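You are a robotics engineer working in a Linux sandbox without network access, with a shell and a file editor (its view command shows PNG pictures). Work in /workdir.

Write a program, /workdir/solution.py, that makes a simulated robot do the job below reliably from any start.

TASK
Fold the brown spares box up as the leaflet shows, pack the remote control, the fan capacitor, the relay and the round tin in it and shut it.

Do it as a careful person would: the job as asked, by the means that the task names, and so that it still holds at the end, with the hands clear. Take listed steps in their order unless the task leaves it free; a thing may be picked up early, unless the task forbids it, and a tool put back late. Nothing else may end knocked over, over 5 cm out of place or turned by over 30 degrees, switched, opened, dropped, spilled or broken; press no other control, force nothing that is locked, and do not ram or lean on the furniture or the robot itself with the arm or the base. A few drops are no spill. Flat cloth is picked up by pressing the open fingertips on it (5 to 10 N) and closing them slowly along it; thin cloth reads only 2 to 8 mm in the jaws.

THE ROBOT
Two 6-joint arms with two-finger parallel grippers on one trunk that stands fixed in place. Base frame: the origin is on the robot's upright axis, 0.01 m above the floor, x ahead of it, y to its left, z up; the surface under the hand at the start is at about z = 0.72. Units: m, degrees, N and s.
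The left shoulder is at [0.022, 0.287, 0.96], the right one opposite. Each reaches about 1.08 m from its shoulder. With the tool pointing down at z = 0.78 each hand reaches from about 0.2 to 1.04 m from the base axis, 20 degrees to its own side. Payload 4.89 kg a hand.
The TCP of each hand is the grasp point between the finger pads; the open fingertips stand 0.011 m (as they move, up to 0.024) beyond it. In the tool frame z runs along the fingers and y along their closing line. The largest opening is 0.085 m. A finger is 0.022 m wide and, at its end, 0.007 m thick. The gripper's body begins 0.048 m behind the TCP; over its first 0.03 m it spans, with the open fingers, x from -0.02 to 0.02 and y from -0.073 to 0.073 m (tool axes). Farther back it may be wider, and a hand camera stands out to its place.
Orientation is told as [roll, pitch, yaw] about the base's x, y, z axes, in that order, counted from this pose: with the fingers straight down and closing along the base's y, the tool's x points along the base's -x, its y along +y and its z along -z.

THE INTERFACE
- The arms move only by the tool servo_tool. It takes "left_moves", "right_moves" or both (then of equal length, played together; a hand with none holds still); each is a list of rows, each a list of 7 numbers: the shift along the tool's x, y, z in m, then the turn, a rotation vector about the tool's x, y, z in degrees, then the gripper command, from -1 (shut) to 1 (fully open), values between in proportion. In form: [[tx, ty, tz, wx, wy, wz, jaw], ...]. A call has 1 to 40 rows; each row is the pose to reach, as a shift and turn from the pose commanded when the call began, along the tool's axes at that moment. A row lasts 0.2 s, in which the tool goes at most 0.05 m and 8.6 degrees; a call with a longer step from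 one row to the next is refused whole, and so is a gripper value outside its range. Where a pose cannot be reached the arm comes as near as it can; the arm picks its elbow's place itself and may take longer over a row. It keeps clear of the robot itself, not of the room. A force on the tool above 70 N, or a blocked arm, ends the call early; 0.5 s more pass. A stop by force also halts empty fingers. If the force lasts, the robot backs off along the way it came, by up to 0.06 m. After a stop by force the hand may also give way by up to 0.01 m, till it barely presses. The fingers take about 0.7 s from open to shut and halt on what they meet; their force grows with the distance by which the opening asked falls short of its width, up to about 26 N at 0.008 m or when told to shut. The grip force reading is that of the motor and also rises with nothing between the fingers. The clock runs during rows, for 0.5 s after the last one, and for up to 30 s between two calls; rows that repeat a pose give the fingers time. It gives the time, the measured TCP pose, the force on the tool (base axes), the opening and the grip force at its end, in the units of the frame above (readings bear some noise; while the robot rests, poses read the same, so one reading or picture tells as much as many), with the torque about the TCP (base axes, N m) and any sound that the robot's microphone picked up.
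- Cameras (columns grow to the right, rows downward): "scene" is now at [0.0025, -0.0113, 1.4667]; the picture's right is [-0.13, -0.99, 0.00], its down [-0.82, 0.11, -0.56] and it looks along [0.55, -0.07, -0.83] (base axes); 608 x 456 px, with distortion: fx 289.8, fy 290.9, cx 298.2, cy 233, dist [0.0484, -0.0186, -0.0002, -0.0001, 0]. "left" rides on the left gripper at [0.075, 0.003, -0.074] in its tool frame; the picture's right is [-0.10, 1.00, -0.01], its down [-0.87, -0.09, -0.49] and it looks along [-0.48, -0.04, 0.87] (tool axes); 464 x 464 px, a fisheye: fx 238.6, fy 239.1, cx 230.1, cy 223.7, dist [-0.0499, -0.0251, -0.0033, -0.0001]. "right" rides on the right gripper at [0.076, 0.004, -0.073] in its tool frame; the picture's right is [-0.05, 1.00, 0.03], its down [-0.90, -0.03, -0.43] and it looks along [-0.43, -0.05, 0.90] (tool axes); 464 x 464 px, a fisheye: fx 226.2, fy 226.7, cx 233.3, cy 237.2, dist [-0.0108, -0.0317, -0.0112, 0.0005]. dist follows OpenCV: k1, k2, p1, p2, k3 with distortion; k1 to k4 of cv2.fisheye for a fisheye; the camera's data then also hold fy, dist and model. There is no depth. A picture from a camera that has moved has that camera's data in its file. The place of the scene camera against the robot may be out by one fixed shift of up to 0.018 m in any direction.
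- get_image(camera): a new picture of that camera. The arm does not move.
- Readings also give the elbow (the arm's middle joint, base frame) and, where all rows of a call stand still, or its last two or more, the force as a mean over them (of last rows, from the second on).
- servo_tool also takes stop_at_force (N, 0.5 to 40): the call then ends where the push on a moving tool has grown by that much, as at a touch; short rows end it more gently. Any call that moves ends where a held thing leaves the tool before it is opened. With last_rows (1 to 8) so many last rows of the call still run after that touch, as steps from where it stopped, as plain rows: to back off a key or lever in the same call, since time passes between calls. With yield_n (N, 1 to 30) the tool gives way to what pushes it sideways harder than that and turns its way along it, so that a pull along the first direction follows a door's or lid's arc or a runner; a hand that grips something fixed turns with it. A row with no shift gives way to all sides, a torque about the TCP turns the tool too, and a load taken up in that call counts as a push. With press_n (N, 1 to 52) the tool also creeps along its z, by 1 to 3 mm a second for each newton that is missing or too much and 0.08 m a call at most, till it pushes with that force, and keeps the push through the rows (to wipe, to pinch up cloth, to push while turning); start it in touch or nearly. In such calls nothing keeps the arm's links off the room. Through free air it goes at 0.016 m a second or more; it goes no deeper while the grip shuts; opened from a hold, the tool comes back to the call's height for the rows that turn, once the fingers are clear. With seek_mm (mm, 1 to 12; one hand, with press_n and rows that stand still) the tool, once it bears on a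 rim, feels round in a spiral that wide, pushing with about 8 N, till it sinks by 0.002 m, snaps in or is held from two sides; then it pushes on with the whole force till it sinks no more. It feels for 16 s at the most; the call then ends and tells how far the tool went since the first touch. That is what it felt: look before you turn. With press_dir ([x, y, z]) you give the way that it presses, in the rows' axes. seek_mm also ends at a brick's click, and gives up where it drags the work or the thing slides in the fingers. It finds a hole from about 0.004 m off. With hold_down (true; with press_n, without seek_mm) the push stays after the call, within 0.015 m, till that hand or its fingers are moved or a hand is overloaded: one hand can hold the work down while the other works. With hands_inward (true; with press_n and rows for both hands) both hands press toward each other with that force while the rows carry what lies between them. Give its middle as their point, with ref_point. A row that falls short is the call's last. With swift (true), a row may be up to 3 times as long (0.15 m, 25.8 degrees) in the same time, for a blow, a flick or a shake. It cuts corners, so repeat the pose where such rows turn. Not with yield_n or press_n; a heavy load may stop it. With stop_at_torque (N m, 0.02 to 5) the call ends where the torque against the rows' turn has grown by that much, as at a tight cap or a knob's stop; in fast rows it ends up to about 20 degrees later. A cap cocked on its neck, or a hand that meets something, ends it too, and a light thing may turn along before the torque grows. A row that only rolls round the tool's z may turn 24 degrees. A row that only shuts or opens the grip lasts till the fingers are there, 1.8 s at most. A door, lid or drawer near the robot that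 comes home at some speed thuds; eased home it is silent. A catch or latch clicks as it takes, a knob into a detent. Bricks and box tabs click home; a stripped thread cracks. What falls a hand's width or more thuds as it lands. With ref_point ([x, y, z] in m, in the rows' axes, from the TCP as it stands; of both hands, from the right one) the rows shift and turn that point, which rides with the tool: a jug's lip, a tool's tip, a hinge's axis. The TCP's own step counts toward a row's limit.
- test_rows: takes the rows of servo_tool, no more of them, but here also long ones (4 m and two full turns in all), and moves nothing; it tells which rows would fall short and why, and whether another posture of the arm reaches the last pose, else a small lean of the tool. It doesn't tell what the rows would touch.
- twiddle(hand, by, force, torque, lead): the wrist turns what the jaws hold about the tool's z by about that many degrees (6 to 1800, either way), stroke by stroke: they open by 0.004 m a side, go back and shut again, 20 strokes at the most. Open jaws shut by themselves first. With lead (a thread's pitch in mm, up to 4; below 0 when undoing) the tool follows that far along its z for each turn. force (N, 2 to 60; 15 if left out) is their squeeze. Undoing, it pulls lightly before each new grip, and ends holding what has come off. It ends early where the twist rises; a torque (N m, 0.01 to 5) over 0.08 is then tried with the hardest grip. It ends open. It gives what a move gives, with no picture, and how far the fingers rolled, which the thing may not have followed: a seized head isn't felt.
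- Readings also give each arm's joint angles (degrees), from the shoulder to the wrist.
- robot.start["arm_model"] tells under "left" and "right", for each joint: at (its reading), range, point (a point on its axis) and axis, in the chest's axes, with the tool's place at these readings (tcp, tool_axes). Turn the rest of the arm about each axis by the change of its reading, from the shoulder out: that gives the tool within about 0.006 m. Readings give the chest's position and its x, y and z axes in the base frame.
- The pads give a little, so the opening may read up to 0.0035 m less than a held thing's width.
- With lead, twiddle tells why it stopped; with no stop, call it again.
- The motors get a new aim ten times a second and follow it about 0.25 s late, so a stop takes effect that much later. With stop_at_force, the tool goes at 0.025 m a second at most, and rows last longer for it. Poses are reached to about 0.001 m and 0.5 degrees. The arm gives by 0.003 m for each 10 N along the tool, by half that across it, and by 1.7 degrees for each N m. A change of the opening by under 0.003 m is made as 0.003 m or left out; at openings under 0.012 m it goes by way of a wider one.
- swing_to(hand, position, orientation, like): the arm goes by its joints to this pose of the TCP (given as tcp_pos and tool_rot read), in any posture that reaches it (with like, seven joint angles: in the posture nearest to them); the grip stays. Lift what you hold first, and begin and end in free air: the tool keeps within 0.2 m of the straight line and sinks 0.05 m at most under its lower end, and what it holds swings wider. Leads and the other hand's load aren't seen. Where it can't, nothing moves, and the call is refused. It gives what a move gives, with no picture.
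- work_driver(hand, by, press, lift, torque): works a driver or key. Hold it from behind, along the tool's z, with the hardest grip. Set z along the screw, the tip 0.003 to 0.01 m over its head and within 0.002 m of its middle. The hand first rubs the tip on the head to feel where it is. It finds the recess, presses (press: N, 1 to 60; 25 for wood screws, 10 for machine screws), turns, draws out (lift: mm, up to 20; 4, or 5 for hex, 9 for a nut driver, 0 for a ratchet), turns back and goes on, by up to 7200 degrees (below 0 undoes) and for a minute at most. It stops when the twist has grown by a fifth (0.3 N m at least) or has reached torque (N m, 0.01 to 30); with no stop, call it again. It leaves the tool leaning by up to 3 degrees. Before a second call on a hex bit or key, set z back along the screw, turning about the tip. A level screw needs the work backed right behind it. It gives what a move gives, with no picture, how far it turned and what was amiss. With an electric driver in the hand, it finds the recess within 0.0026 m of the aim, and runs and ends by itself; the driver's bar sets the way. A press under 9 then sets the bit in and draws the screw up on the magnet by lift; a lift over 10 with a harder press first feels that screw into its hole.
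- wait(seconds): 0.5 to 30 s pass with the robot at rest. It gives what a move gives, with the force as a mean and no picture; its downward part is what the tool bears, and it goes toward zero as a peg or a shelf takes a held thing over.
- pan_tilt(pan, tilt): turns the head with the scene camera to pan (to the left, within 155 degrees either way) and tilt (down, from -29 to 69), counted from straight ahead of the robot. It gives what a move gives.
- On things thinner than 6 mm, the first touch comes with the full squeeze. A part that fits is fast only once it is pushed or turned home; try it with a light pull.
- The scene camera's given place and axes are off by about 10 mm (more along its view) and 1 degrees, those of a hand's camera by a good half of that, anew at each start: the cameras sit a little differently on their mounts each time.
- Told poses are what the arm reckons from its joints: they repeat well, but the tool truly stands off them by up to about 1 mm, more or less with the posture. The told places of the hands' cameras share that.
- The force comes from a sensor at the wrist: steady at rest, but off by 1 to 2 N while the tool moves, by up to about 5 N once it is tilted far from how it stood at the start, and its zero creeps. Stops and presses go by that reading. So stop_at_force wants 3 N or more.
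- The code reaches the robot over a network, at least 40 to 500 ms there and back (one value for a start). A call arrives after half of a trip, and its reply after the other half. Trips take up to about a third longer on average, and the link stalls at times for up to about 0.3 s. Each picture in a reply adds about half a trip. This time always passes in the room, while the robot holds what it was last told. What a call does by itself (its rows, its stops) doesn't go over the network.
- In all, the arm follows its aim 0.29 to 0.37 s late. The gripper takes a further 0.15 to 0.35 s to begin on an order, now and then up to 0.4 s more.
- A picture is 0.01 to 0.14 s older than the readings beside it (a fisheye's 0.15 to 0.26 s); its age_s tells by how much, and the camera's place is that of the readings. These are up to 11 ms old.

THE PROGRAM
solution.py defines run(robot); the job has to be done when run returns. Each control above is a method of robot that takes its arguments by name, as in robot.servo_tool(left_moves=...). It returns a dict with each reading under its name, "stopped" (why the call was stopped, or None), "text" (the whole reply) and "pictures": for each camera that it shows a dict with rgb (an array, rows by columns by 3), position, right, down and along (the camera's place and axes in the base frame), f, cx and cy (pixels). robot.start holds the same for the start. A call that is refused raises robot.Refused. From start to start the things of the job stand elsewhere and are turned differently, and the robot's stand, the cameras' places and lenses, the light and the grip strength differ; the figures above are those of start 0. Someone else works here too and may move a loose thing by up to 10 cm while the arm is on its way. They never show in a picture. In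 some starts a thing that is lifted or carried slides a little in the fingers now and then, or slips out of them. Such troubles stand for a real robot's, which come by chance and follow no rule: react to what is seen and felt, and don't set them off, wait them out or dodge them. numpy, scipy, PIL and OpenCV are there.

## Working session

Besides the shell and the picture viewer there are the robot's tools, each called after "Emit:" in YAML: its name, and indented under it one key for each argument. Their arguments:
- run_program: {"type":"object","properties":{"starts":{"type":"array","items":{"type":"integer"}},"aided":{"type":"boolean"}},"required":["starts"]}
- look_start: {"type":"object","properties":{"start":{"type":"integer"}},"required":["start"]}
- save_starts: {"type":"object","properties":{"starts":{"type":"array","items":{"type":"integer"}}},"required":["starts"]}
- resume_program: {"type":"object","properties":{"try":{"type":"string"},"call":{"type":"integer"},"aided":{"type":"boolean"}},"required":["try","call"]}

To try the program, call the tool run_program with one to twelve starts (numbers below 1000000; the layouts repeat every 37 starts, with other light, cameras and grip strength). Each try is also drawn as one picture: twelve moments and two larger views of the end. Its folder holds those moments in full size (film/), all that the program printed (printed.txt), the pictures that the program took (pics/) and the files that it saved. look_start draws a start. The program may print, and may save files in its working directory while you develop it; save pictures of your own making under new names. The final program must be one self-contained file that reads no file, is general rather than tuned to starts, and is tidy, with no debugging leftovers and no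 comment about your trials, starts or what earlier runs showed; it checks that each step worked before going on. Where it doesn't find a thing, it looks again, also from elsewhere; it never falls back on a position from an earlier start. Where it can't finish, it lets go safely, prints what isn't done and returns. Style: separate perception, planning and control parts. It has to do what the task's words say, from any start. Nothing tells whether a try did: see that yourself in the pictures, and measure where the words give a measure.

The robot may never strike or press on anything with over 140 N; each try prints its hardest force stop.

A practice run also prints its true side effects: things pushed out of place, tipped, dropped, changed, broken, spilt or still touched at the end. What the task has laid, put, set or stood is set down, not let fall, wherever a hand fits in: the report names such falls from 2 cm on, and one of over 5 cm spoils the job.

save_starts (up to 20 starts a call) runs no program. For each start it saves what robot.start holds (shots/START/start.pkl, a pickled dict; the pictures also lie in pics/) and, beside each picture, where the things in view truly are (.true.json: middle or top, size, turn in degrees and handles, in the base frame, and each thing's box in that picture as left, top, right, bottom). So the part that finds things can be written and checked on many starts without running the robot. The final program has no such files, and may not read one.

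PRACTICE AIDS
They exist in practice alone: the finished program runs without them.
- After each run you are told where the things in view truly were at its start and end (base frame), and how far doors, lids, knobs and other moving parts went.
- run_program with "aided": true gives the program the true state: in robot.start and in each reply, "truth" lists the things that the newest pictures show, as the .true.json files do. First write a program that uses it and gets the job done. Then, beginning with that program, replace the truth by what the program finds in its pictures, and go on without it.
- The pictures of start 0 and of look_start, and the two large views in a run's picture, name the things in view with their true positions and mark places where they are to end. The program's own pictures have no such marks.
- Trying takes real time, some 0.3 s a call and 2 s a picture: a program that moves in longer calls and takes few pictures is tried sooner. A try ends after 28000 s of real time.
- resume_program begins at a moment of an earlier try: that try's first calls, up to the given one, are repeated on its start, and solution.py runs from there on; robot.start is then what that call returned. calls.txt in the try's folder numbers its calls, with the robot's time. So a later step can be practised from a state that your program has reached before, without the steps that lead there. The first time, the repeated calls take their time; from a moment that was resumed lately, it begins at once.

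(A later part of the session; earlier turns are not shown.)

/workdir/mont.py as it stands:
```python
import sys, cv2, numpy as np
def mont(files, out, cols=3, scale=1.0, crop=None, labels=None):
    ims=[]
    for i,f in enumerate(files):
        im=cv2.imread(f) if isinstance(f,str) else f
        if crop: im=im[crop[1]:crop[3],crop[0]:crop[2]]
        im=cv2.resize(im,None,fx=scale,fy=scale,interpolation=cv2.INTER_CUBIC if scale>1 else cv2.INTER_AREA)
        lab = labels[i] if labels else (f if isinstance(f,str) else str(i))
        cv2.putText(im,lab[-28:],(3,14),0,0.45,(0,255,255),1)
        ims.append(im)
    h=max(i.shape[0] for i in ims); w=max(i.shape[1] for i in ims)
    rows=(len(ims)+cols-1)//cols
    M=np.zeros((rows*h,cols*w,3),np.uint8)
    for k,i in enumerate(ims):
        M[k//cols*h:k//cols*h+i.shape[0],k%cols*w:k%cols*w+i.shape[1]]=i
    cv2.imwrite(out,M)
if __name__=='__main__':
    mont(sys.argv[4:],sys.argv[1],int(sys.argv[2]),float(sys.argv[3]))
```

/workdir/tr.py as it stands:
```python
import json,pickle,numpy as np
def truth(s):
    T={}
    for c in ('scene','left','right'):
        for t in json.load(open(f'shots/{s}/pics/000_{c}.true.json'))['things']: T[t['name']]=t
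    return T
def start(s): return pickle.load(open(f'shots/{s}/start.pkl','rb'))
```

Emit:
run_program:
  starts: [26]
  aided: true

```text
start 26: the program ran to its end; ended at 19 s after 20 calls; force stops 0; side effects: none; picture: runs/004_start26/film.png
truly, at the start (base frame, m): brown spares box middle [0.527, 0.258, 0.733], turned -8.0 degrees; remote control middle [0.662, -0.234, 0.745], turned 153.0 degrees; brown spares box inside top [0.527, 0.26, 0.735], turned -8.0 degrees; fan capacitor middle [0.614, -0.138, 0.745], turned -26.0 degrees; relay middle [0.597, -0.21, 0.747], turned 162.0 degrees; round tin middle [0.566, -0.252, 0.744], turned -146.0 degrees; brown spares box right front ear middle [0.636, 0.145, 0.733], turned to -0.0 degrees (shut 90.0, open 0.0); brown spares box front wall middle [0.514, 0.161, 0.733], turned to -0.0 degrees (shut 90.0, open 0.0); blue picking tray middle [0.621, -0.207, 0.737], turned -30.0 degrees; brown spares box wall top middle [0.51, 0.131, 0.733], turned to -0.0 degrees (shut 90.0, open 0.0); brown spares box right side middle [0.649, 0.242, 0.733], turned to 0.0 degrees (shut 90.0, open 0.0); brown spares box inner wall middle [0.506, 0.102, 0.733], turned to -0.0 degrees (shut 90.0, open 0.0); box leaflet middle [0.835, 0.298, 0.864], turned -88.0 degrees; brown spares box right back ear middle [0.662, 0.338, 0.733], turned to 0.0 degrees (shut 90.0, open 0.0); brown spares box back wall middle [0.54, 0.355, 0.733], turned to -0.0 degrees (shut 90.0, open 0.0); brown spares box left front ear middle [0.392, 0.178, 0.733], turned to -0.0 degrees (shut 90.0, open 0.0)
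truly, at the end (base frame, m): brown spares box middle [0.527, 0.258, 0.733], turned -8.0 degrees; remote control middle [0.662, -0.234, 0.745], turned 153.0 degrees; brown spares box inside top [0.527, 0.26, 0.735], turned -8.0 degrees; fan capacitor middle [0.614, -0.138, 0.745], turned -26.0 degrees; relay middle [0.597, -0.21, 0.747], turned 162.0 degrees; round tin middle [0.566, -0.252, 0.744], turned -146.0 degrees; brown spares box front wall middle [0.514, 0.161, 0.733], turned to -0.0 degrees (shut 90.0, open 0.0); brown spares box wall top middle [0.51, 0.131, 0.733], turned to -0.0 degrees (shut 90.0, open 0.0); brown spares box inner wall middle [0.506, 0.102, 0.733], turned to -0.0 degrees (shut 90.0, open 0.0); brown spares box right front ear middle [0.636, 0.145, 0.733], turned to -0.0 degrees (shut 90.0, open 0.0); brown spares box right side middle [0.649, 0.242, 0.733], turned to 0.0 degrees (shut 90.0, open 0.0); brown spares box left front ear middle [0.392, 0.178, 0.733], turned to -0.0 degrees (shut 90.0, open 0.0); brown spares box left side middle [0.405, 0.275, 0.733], turned to 0.0 degrees (shut 90.0, open 0.0); brown spares box back wall middle [0.54, 0.355, 0.733], turned to -0.0 degrees (shut 90.0, open 0.0); brown spares box right back ear middle [0.662, 0.338, 0.733], turned to 0.0 degrees (shut 90.0, open 0.0); brown spares box left back ear middle [0.418, 0.371, 0.733], turned to 0.0 degrees (shut 90.0, open 0.0)
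truly, parts that move: brown spares box right front ear turns from 90 (shut) to 0 (open) degrees: -0 at the start, -0 to -0 on the way, -0 at the end; brown spares box front wall turns from 90 (shut) to 0 (open) degrees: -0 at the start, -0 to -0 on the way, -0 at the end; brown spares box wall top turns from 90 (shut) to 0 (open) degrees: -0 at the start, -0 to -0 on the way, -0 at the end; brown spares box right side turns from 90 (shut) to 0 (open) degrees: 0 at the start, 0 to 0 on the way, 0 at the end; brown spares box inner wall turns from 90 (shut) to 0 (open) degrees: -0 at the start, -0 to -0 on the way, -0 at the end; brown spares box right back ear turns from 90 (shut) to 0 (open) degrees: 0 at the start, 0 to 0 on the way, 0 at the end; brown spares box back wall turns from 90 (shut) to 0 (open) degrees: -0 at the start, -0 to -0 on the way, -0 at the end; brown spares box left front ear turns from 90 (shut) to 0 (open) degrees: -0 at the start, -0 to -0 on the way, -0 at the end
clock: 2.2
left_tcp_pos: [0.6202, 0.2981, 0.9805]
left_tool_rot: [-0.3, -49.8, 0.1]
left_ft_force: [-0.9, 0.3, 1.1]
left_torque: [-0.04, 0.03, -0.01]
left_grip_width: 0.0853
left_finger_force: 0.0
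left_joint angles: [-2.0, 10.4, 0.0, 133.7, 193.8, 88.3, -1.2]
left_elbow: [0.1369, 0.4161, 1.378]
right_tcp_pos: [0.6215, -0.3273, 1.0198]
right_tool_rot: [0.0, 0.0, 0.0]
right_ft_force: [-0.2, 0.1, 0.2]
right_torque: [-0.01, -0.02, 0.0]
right_grip_width: 0.0853
right_finger_force: 0.0
right_joint angles: [-4.3, 10.6, 0.0, 96.6, 107.3, 90.0, -4.3]
right_elbow: [0.139, -0.4187, 1.3778]
left joints allow a turn about the tool's z of: [170.0, -170.0]
chest position: [0.0001, 0.0, 0.96]
chest axes: [[1.0, 0.0, 0.0], [0.0, 1.0, 0.0], [0.0, 0.0, 1.0]]
head pan, tilt: [3.0, 53.2]
dict_keys(['stopped', 'text', 'clock', 'left_tcp_pos', 'left_tool_rot', 'left_ft_force', 'left_torque', 'left_grip_width', 'left_finger_force', 'left_joint angles', 'left_elbow', 'right_tcp_pos', 'right_tool_rot', 'right_ft_force', 'right_torque', 'right_grip_width', 'right_finger_force', 'right_joint angles', 'right_elbow', "left joints allow a turn about the tool's z of", 'chest position', 'chest axes', 'head pan, tilt', 'truth', 'pictures']) dict_keys([])
taken
dict_keys(['stopped', 'text', 'taken', 'truth', 'pictures'])
None [0.7356, 0.3998, 0.9904] [-13.5, 19.6, 0.0, 118.1, 186.9, 79.5, -8.7]
None [0.7353, 0.2995, 0.9901] [-1.6, 21.4, 0.0, 115.6, 187.1, 88.7, -1.0]
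None [0.735, 0.1993, 0.9898] [9.8, 24.7, 0.0, 110.3, 184.6, 97.4, 6.4]
None [0.6995, 0.3998, 0.9002] [-14.7, 28.3, 0.0, 126.4, 203.8, 78.6, -9.5]
None [0.6997, 0.2992, 0.9001] [-1.7, 29.7, 0.0, 123.7, 203.4, 88.6, -1.0]
None [0.6996, 0.1995, 0.9] [10.5, 32.2, 0.0, 117.9, 199.7, 98.0, 6.9]
None [0.5597, 0.4494, 0.8605] [-16.2, 22.0, 0.0, 104.5, 106.9, 95.3, -15.4]
None [0.5602, 0.2993, 0.8602] [-1.3, 23.4, 0.0, 102.3, 105.4, 90.4, -1.4]
None [0.5595, 0.1496, 0.8604] [12.8, 28.7, 0.0, 93.9, 102.9, 85.6, 11.9]
```

```bash
cd /workdir; ls runs/004_start26 runs/004_start26/*/; cat runs/004_start26/calls.txt | head; python3 - <<'E'
import cv2,glob
from mont import mont
fs=sorted(glob.glob('runs/004_start26/pics/*left.png'))
mont([cv2.imread(f)[::-1,::-1].copy() for f in fs],'v/a.png',4,1)
E
```

```text
runs/004_start26:
calls.txt
film
film.png
pics
printed.txt
solution.py

runs/004_start26/film/:
00_0s.png
01_0s.png
02_6s.png
03_6s.png
04_6s.png
05_11s.png
06_11s.png
07_17s.png
08_17s.png
09_17s.png
10_19s.png
11_19s.png

runs/004_start26/pics/:
000_left.json
000_left.png
000_right.json
000_right.png
000_scene.json
000_scene.png
002_left.json
002_left.png
004_left.json
004_left.png
007_left.json
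007_left.png
009_left.json
009_left.png
011_left.json
011_left.png
014_left.json
014_left.png
016_left.json
016_left.png
018_left.json
018_left.png
021_left.json
021_left.png
023_left.json
023_left.png
1 2.2 s servo_tool
2 2.3 s get_image
3 4.0 s servo_tool
4 4.0 s get_image
5 5.5 s servo_tool
6 5.6 s get_image
7 7.1 s servo_tool
8 7.1 s get_image
9 9.2 s servo_tool
10 9.3 s get_image
```

View /workdir/v/a.png

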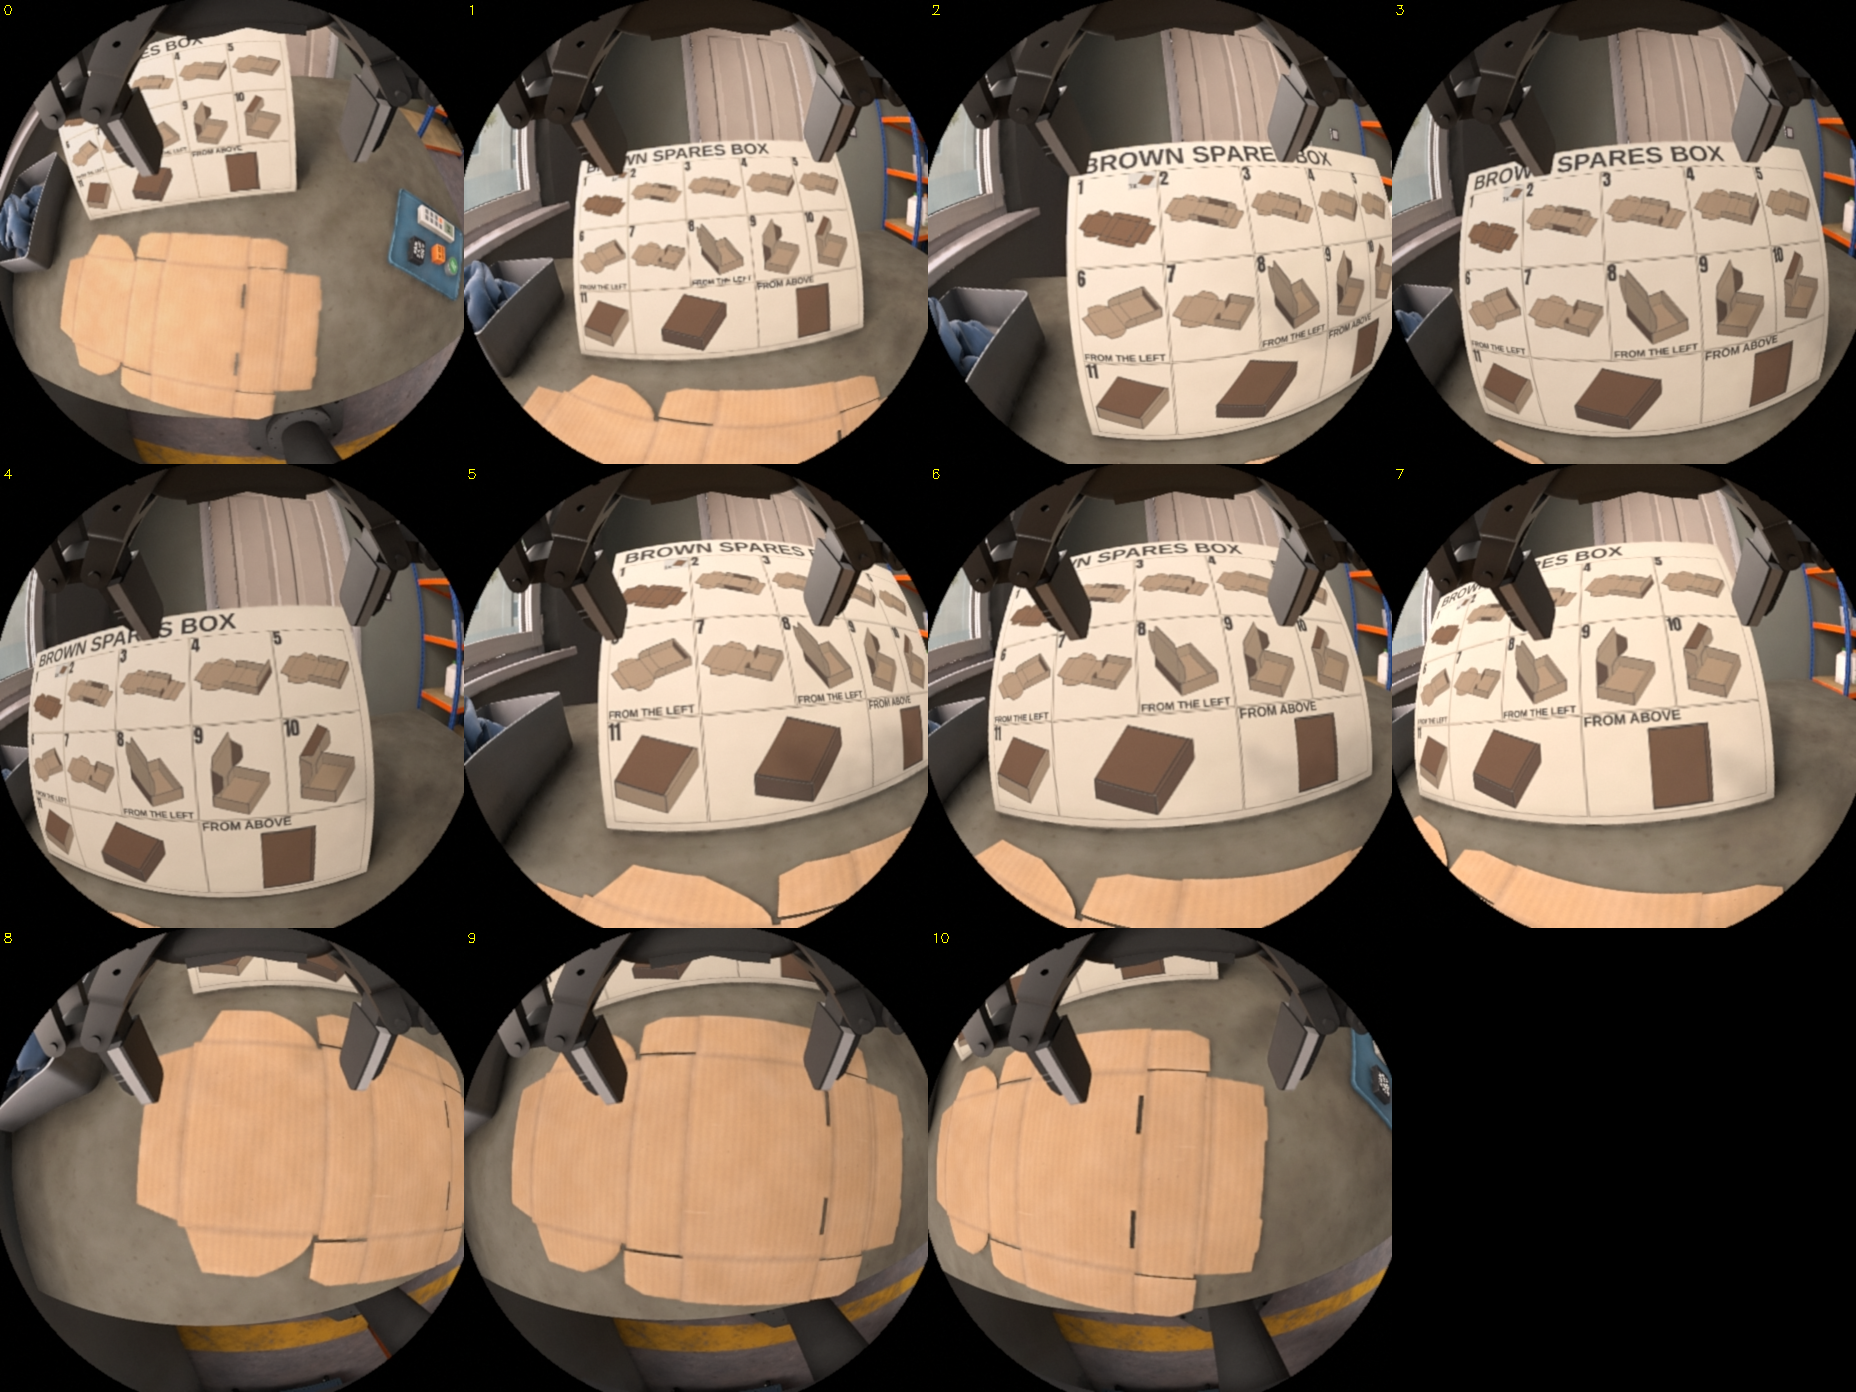

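View /workdir/runs/004_start26/film.png

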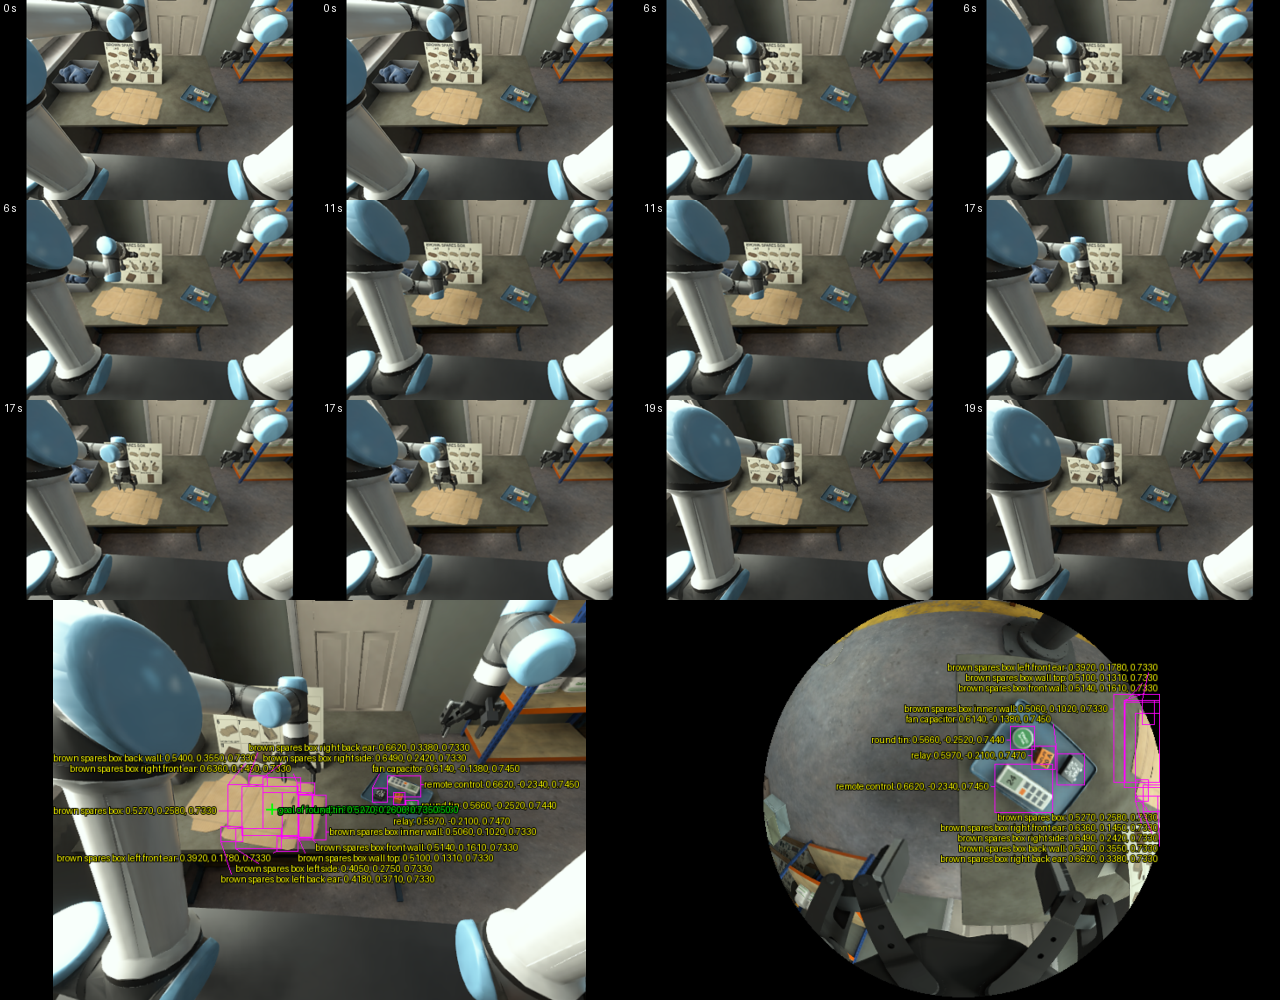

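```bash
cd /workdir; cat > cam.py <<'E'
import numpy as np, cv2, json
def load(f):
    c=json.load(open(f[:-4]+'.json')); c={k:(np.array(v) if isinstance(v,list) else v) for k,v in c.items()}
    c['rgb']=cv2.imread(f)[:,:,::-1].copy(); return c
def project(c,P):
    P=np.asarray(P,float); d=P-c['position']
    x,y,z=d@c['right'],d@c['down'],d@c['along']; k=c['dist']
    if c['model']=='fisheye':
        r=np.hypot(x,y)+1e-12; t=np.arctan2(r,z); t2=t*t
        td=t*(1+t2*(k[0]+t2*(k[1]+t2*(k[2]+t2*k[3]))))
        td=np.where(t>1.25,9,td)
        u,v=x/r*td,y/r*td
    else:
        z=np.maximum(z,1e-6);a,b=x/z,y/z; r2=a*a+b*b
        g=1+r2*(k[0]+r2*(k[1]+r2*k[4])); g=np.where(r2>2.5,9,g)
        u=a*g+2*k[2]*a*b+k[3]*(r2+2*a*a); v=b*g+k[2]*(r2+2*b*b)+2*k[3]*a*b
    return np.stack([c['cx']+c['f']*u,c['cy']+c['fy']*v],-1)
def rays(c,uv):
    uv=np.asarray(uv,float).reshape(-1,1,2)
    K=np.array([[c['f'],0,c['cx']],[0,c['fy'],c['cy']],[0,0,1]])
    n=(cv2.fisheye.undistortPoints(uv,K,c['dist']) if c['model']=='fisheye' else cv2.undistortPoints(uv,K,c['dist']))[:,0]
    d=n[:,:1]*c['right']+n[:,1:]*c['down']+c['along']
    return d/np.linalg.norm(d,axis=1,keepdims=True)
def ortho(c,o,ex,ey,w,h,res):
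    X,Y=np.meshgrid(np.arange(w)*res,np.arange(h)*res)
    P=np.array(o)+X[...,None]*np.array(ex)+Y[...,None]*np.array(ey)
    uv=project(c,P).astype(np.float32)
    return cv2.remap(c['rgb'],uv[...,0],uv[...,1],cv2.INTER_CUBIC)
E
python3 - <<'E'
from cam import *
import glob
from mont import mont
fs=sorted(glob.glob('runs/004_start26/pics/*left.png'))
def crop(i,x0,y0,x1,y1): return cv2.resize(cv2.imread(fs[i])[::-1,::-1][y0:y1,x0:x1].copy(),(600,600),interpolation=cv2.INTER_LANCZOS4)
ims=[crop(2,135,160,245,270),crop(2,222,160,332,270),crop(3,195,160,305,270),crop(4,180,160,290,270),crop(4,260,160,370,270),crop(2,140,255,250,365),crop(2,230,255,340,365),crop(3,205,250,315,360),crop(4,185,255,295,365),crop(4,270,250,380,360),crop(5,135,250,245,360),crop(6,160,250,270,360)]
mont(ims,'v/a.png',4,0.75)
E
```

```text
(no output)
```

View /workdir/v/a.png

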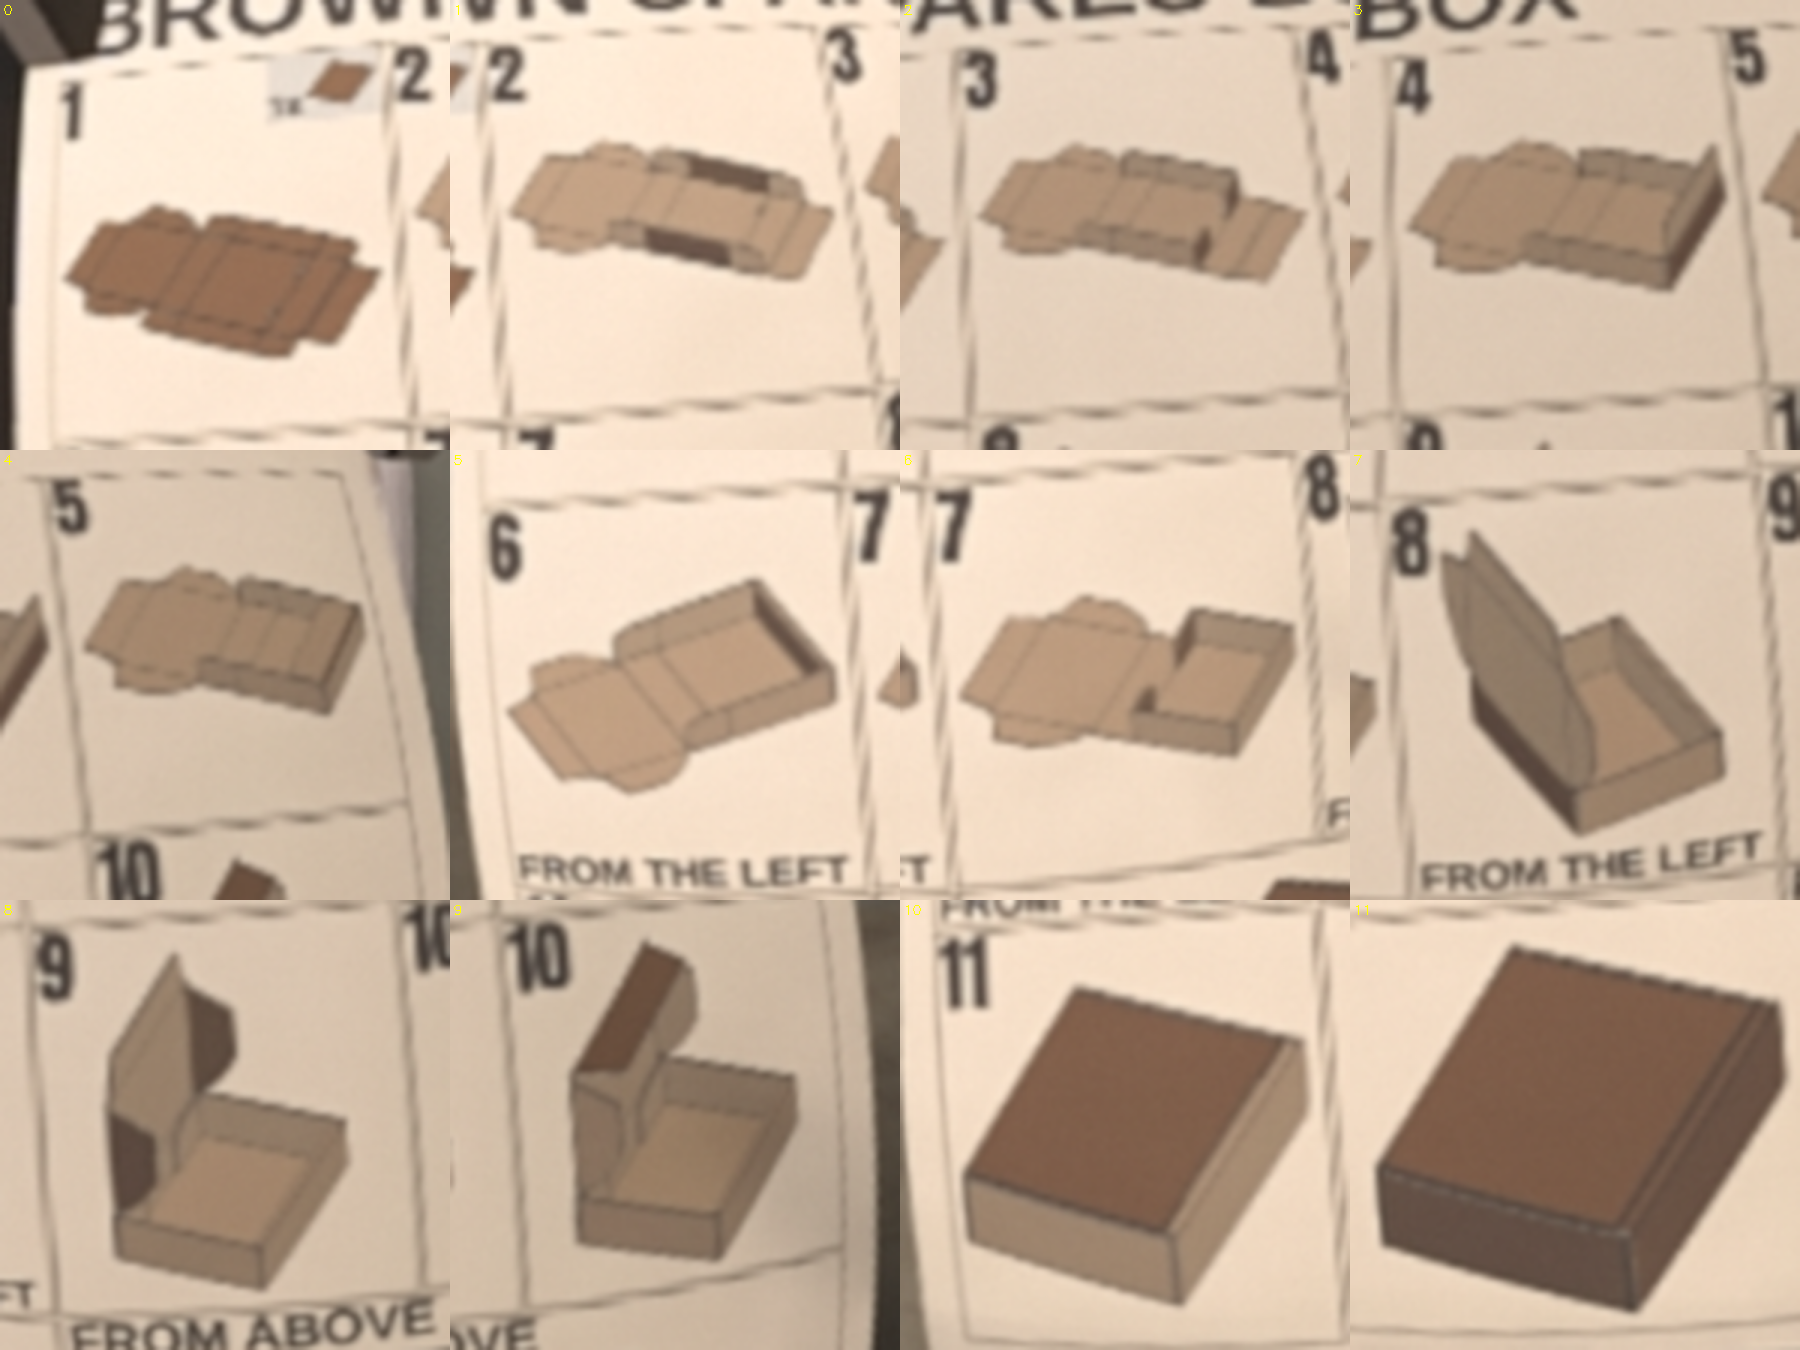

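```bash
cd /workdir; python3 - <<'E'
from cam import *
import glob
fs=sorted(glob.glob('runs/004_start26/pics/*left.png'))
from tr import *
T=truth(26)
a=np.arctan2(0.242-0.275,0.649-0.405); print(np.degrees(a))
ex=np.array([np.cos(a),np.sin(a),0]); ey=np.array([-np.sin(a),np.cos(a),0]); c0=np.array([0.527,0.258,0.7348])
res=0.0003
W,H=1800,1100
o=c0+ey*0.32+ex*0.165
ims=[ortho(load(f),o,-ey,-ex,W,H,res) for f in fs[-3:]]
M=ims[1].copy(); M[:,:640]=ims[0][:,:640]; M[:,1200:]=ims[2][:,1200:]
M=M[:,:,::-1].copy()
for y in range(-20,32,2):
    u=int(round((0.32-y/100)/res)); cv2.line(M,(u,0),(u,12),(0,255,255),1); cv2.putText(M,str(y*10),(u-10,25),0,0.4,(0,255,255))
    for x in range(-16,17,2):
        v=int(round((0.165-x/100)/res)); cv2.circle(M,(u,v),1,(255,0,0),-1)
for x in range(-16,17,2):
    v=int(round((0.165-x/100)/res)); cv2.putText(M,str(x*10),(0,v+4),0,0.4,(0,255,255))
cv2.imwrite('v/a.png',M)
E
python3 -c "import mujoco" ; pip list 2>/dev/null | head -80; which gcc g++ cc clang rustc
```

```text
-7.702284266266234which: no gcc in (/usr/local/sbin:/usr/local/bin:/usr/sbin:/usr/bin:/sbin:/bin)
which: no g++ in (/usr/local/sbin:/usr/local/bin:/usr/sbin:/usr/bin:/sbin:/bin)
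which: no cc in (/usr/local/sbin:/usr/local/bin:/usr/sbin:/usr/bin:/sbin:/bin)
which: no clang in (/usr/local/sbin:/usr/local/bin:/usr/sbin:/usr/bin:/sbin:/bin)
which: no rustc in (/usr/local/sbin:/usr/local/bin:/usr/sbin:/usr/bin:/sbin:/bin)
```

View /workdir/v/a.png

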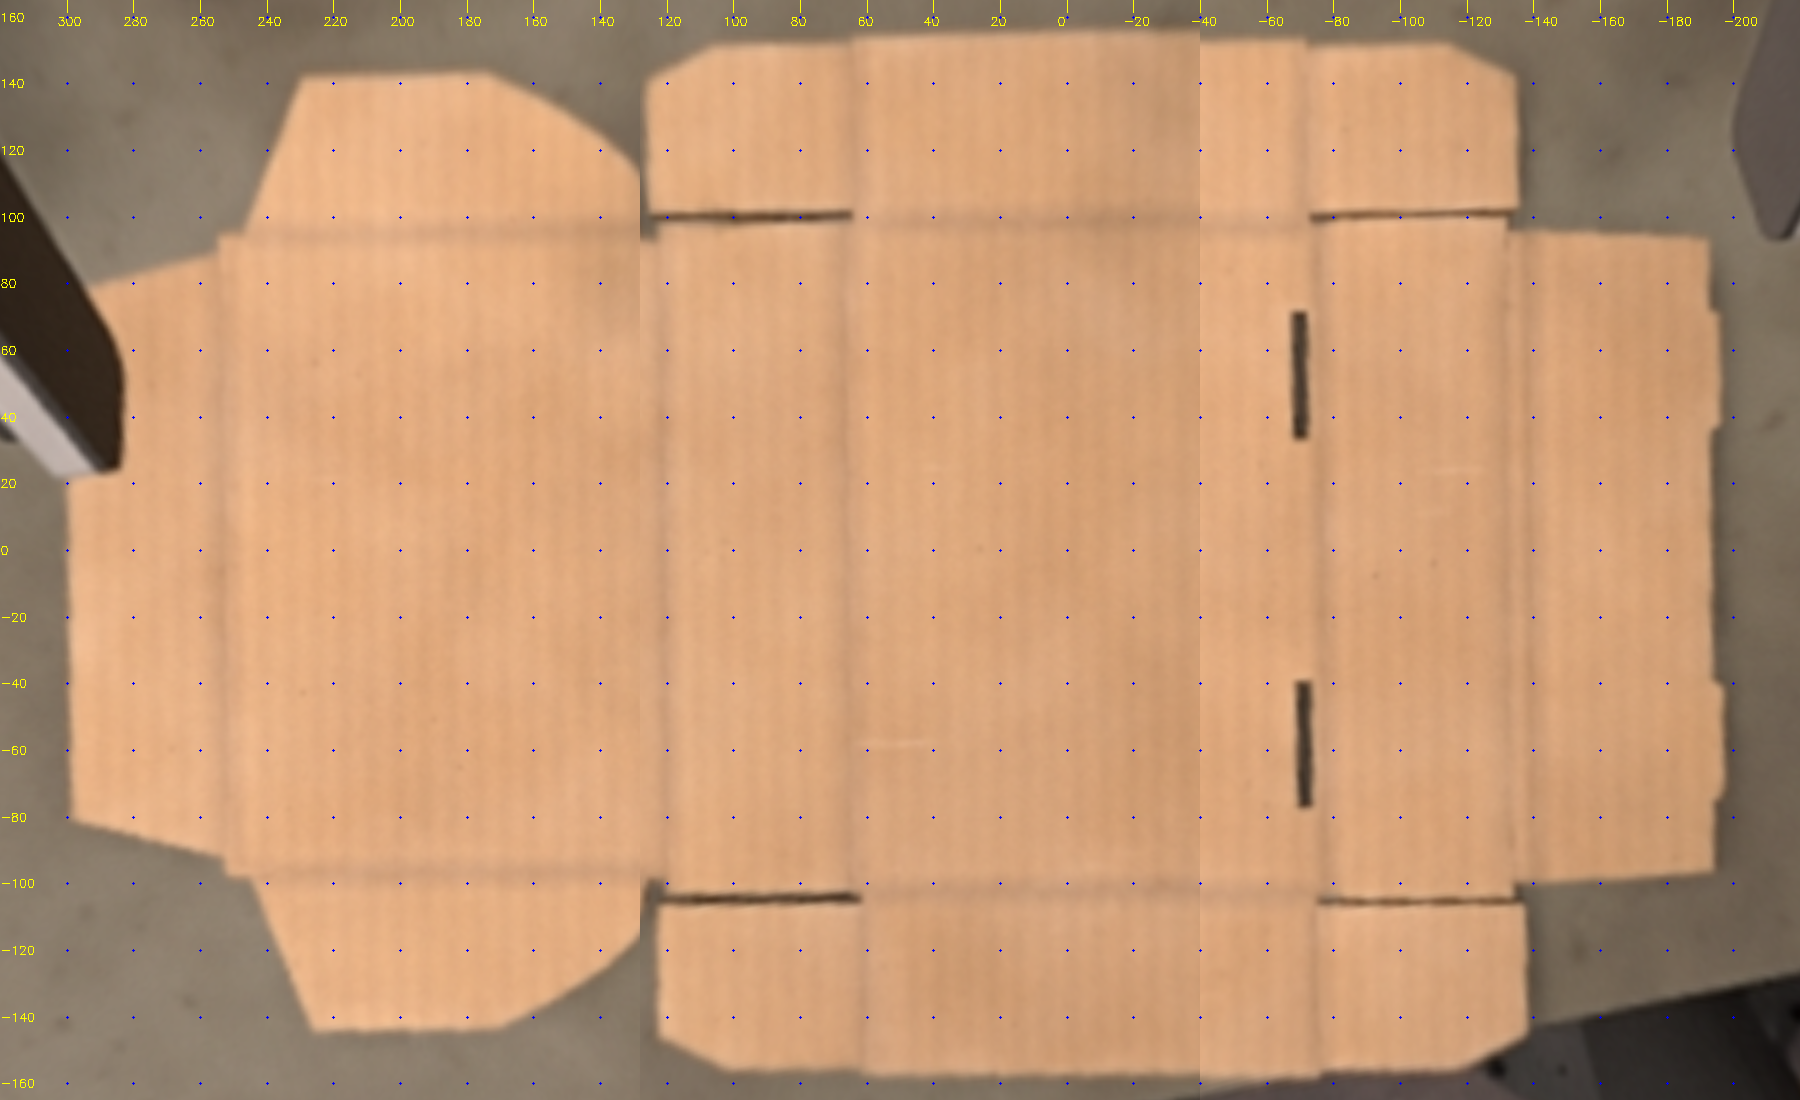

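```bash
cd /workdir; cat > lib0.py <<'E'
import numpy as np, cv2, pickle
from scipy.spatial.transform import Rotation as Rot, Slerp
np.set_printoptions(precision=1,suppress=True,linewidth=200)
R0=np.diag([-1.,1,-1])
H=('left','right')
def rpy2R(r): return Rot.from_euler('xyz',r,degrees=True).as_matrix()@R0
def R2rpy(R): return Rot.from_matrix(R@R0.T).as_euler('xyz',degrees=True)
def rot(ax,deg): return Rot.from_euler(ax,deg,degrees=True).as_matrix()
def tiplen(w): return 11+np.sqrt(57.5**2-(w/2-5.5)**2)-44.0
PIV={'back wall':(0,71.5),'left side':(-96.5,0),'right side':(96.5,0),'front wall':(0,-71.5)}
SH={'left side':'LS','right side':'RS','left front ear':'LFE','right front ear':'RFE','front wall':'FW','wall top':'WT','inner wall':'IW','left back ear':'LBE','right back ear':'RBE','back wall':'BW','lid':'LID','left lid wing':'LW','right lid wing':'RW','lid flap':'FL'}
def things(r):
    t=r['truth']
    if isinstance(t,dict): t=t.get('things',t)
    return {x['name']:x for x in t}
def boxpose(r):
    T=things(r); b=T['brown spares box']; A=[(0,0)];B=[b['centre'][:2]]
    for n,p in PIV.items():
        if 'brown spares box '+n in T: A.append(p);B.append(T['brown spares box '+n]['pivot'][:2])
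    A=np.array(A,float);B=np.array(B)*1000
    a=A-A.mean(0);c=B-B.mean(0)
    yaw=np.degrees(np.arctan2((a[:,0]*c[:,1]-a[:,1]*c[:,0]).sum(),(a*c).sum())) if len(A)>2 else b['yaw']
    R=rot('z',yaw); o=np.r_[B.mean(0)-R[:2,:2]@A.mean(0),(b['foot_top_z'][0]+b['foot_top_z'][1]+b['centre'][2])/3*1000-1.5]
    return o,R
def O(yaw=0,lean=0,to=0):
    """hand yawed, then its wrist leaned toward direction 'to' (box frame)"""
    t=np.radians(to)
    return Rot.from_rotvec(np.radians(lean)*np.array([-np.sin(t),np.cos(t),0])).as_matrix()@rot('z',yaw)@R0
def W(p,R,w=0,at=(0,0,0)):
    """waypoint: the point 'at' (tool axes, from the middle of the tips) is at p"""
    return (np.array(p,float)-R@(np.array(at,float)+[0,0,tiplen(w)]),R,w)
class Arms:
    def __init__(s,robot,frame=None):
        s.r=robot; s.last=robot.start
        if 'left_tcp_pos' not in s.last: s.last=robot.wait(seconds=0.5)
        s.o,s.R=frame or boxpose(s.last)
        s.cmd={h:s.meas(h) for h in H}
    def meas(s,h): return s.R.T@(np.array(s.last[h+'_tcp_pos'])*1000-s.o),s.R.T@rpy2R(s.last[h+'_tool_rot']),float(np.clip(s.last[h+'_grip_width']*1000,0,85))
    def tip(s,h):
        p,R,w=s.meas(h); return p+R[:,2]*tiplen(w)
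    def F(s,h): return s.R.T@np.array(s.last[h+'_ft_force'])
    def go(s,left=None,right=None,v=40,w=8,hold=0,**kw):
        P={h:([p] if isinstance(p,tuple) else list(p)) for h,p in zip(H,(left,right)) if p is not None}
        n=max(len(p) for p in P.values())
        P={h:[s.cmd[h]]+p+[p[-1]]*(n-len(p)) for h,p in P.items()}
        D={h:[] for h in P}
        for i in range(n):
            rv={h:Rot.from_matrix(p[i][1].T@p[i+1][1]).as_rotvec() for h,p in P.items()}
            m=int(max(max(1,np.ceil(np.linalg.norm(p[i+1][0]-p[i][0])/v),np.ceil(np.degrees(np.linalg.norm(rv[h]))/w)) for h,p in P.items()))
            for h,p in P.items():
                for k in range(1,m+1):
                    f=k/m; D[h].append((p[i][0]*(1-f)+p[i+1][0]*f,p[i][1]@Rot.from_rotvec(rv[h]*f).as_matrix(),p[i+1][2]))
        for h in D: D[h]+=[D[h][-1]]*hold
        N=len(next(iter(D.values())))
        for a in range(0,N,40):
            rows={}
            for h,d in D.items():
                p0,Ra,_=s.cmd[h]
                rows[h+'_moves']=[[float(x) for x in (*(Ra.T@(p-p0)/1000),*Rot.from_matrix(Ra.T@R).as_rotvec(degrees=True),np.clip(wd/42.5-1,-1,1))] for p,R,wd in d[a:a+40]]
            s.last=s.r.servo_tool(**rows,**kw)
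            for h,d in D.items():
                s.cmd[h]=d[a:a+40][-1]
                if s.last['stopped'] or 'press_n' in kw or 'yield_n' in kw: s.cmd[h]=s.meas(h)[:2]+(s.cmd[h][2],)
            ex=[l for l in s.last['text'].split('\n') if not l.startswith(('left_','right_','chest','head','clock','left joints','right joints'))]
            if ex: print('   !!',ex)
            if s.last['stopped']: break
        return s.last
    def ang(s,r=None):
        T=things(r or s.last)
        return ' '.join(f"{v}={T['brown spares box '+k]['now']:.0f}" for k,v in SH.items() if 'brown spares box '+k in T and abs(T['brown spares box '+k]['now'])>=0.5)
    def log(s,tag='',hands=H):
        out=f"{tag} t={s.last['clock']:.0f} "
        for h in hands: out+=f"{h[0].upper()}{s.tip(h)} F{s.F(h)} "
        try:
            o,R=boxpose(s.last); d=s.R.T@(o-s.o); Rr=s.R.T@R
            out+=f"box{d} {np.degrees(np.arctan2(Rr[1,0],Rr[0,0])):.1f} tilt{things(s.last)['brown spares box']['tilt']} "
        except KeyError: pass
        print(out+s.ang())
    def pic(s,c):
        return s.r.get_image(camera=c)
E
cat lib0.py > solution.py; cat >> solution.py <<'E'
def run(robot):
    A=Arms(robot)
    print(type(robot.start['truth']), list(things(robot.start)))
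    RH=O(90,30,-60)
    LH=O(0)
    A.go(W((-170,0,80),LH),W((30,-20,80),RH)); A.log('above')
    A.go(W((-170,0,10),LH),W((30,-20,16),RH)); A.log('above')
    A.go(None,W((30,-20,-4),RH),stop_at_force=10); A.log('touchR')
    A.go(W((-170,0,-6),LH),stop_at_force=4); A.log('touchL')
    A.go(W((-170,0,1),LH)); A.log('upL')
    r=A.pic('left'); print(list(things(r)))
    for x in (-152,-150,-149,-148.5):
        A.go(W((x,0,0.7),LH,at=(-11,0,0)),v=2,hold=2); A.log('edge')
    for a in (5,10,15,20,30,45,60):
        t=np.radians(a); r=52
        A.go(W((-96.5-r*np.cos(t),0,0.7+r*np.sin(t)-max(0,a-15)*0.2),LH,at=(-11,0,0)),v=2,hold=2); A.log('arc%d'%a)
    A.pic('scene')
    for x in (-110,-98,-130,-90,-130,-80,-130,-70,-130):
        A.go(W((x,0,35),LH,at=(-11,0,0)),v=5,hold=2); A.log('x%d'%x)
    for k in range(3):
        A.last=robot.wait(seconds=5); A.log('wait')
    A.pic('scene')
E
```

```text
(no output)
```

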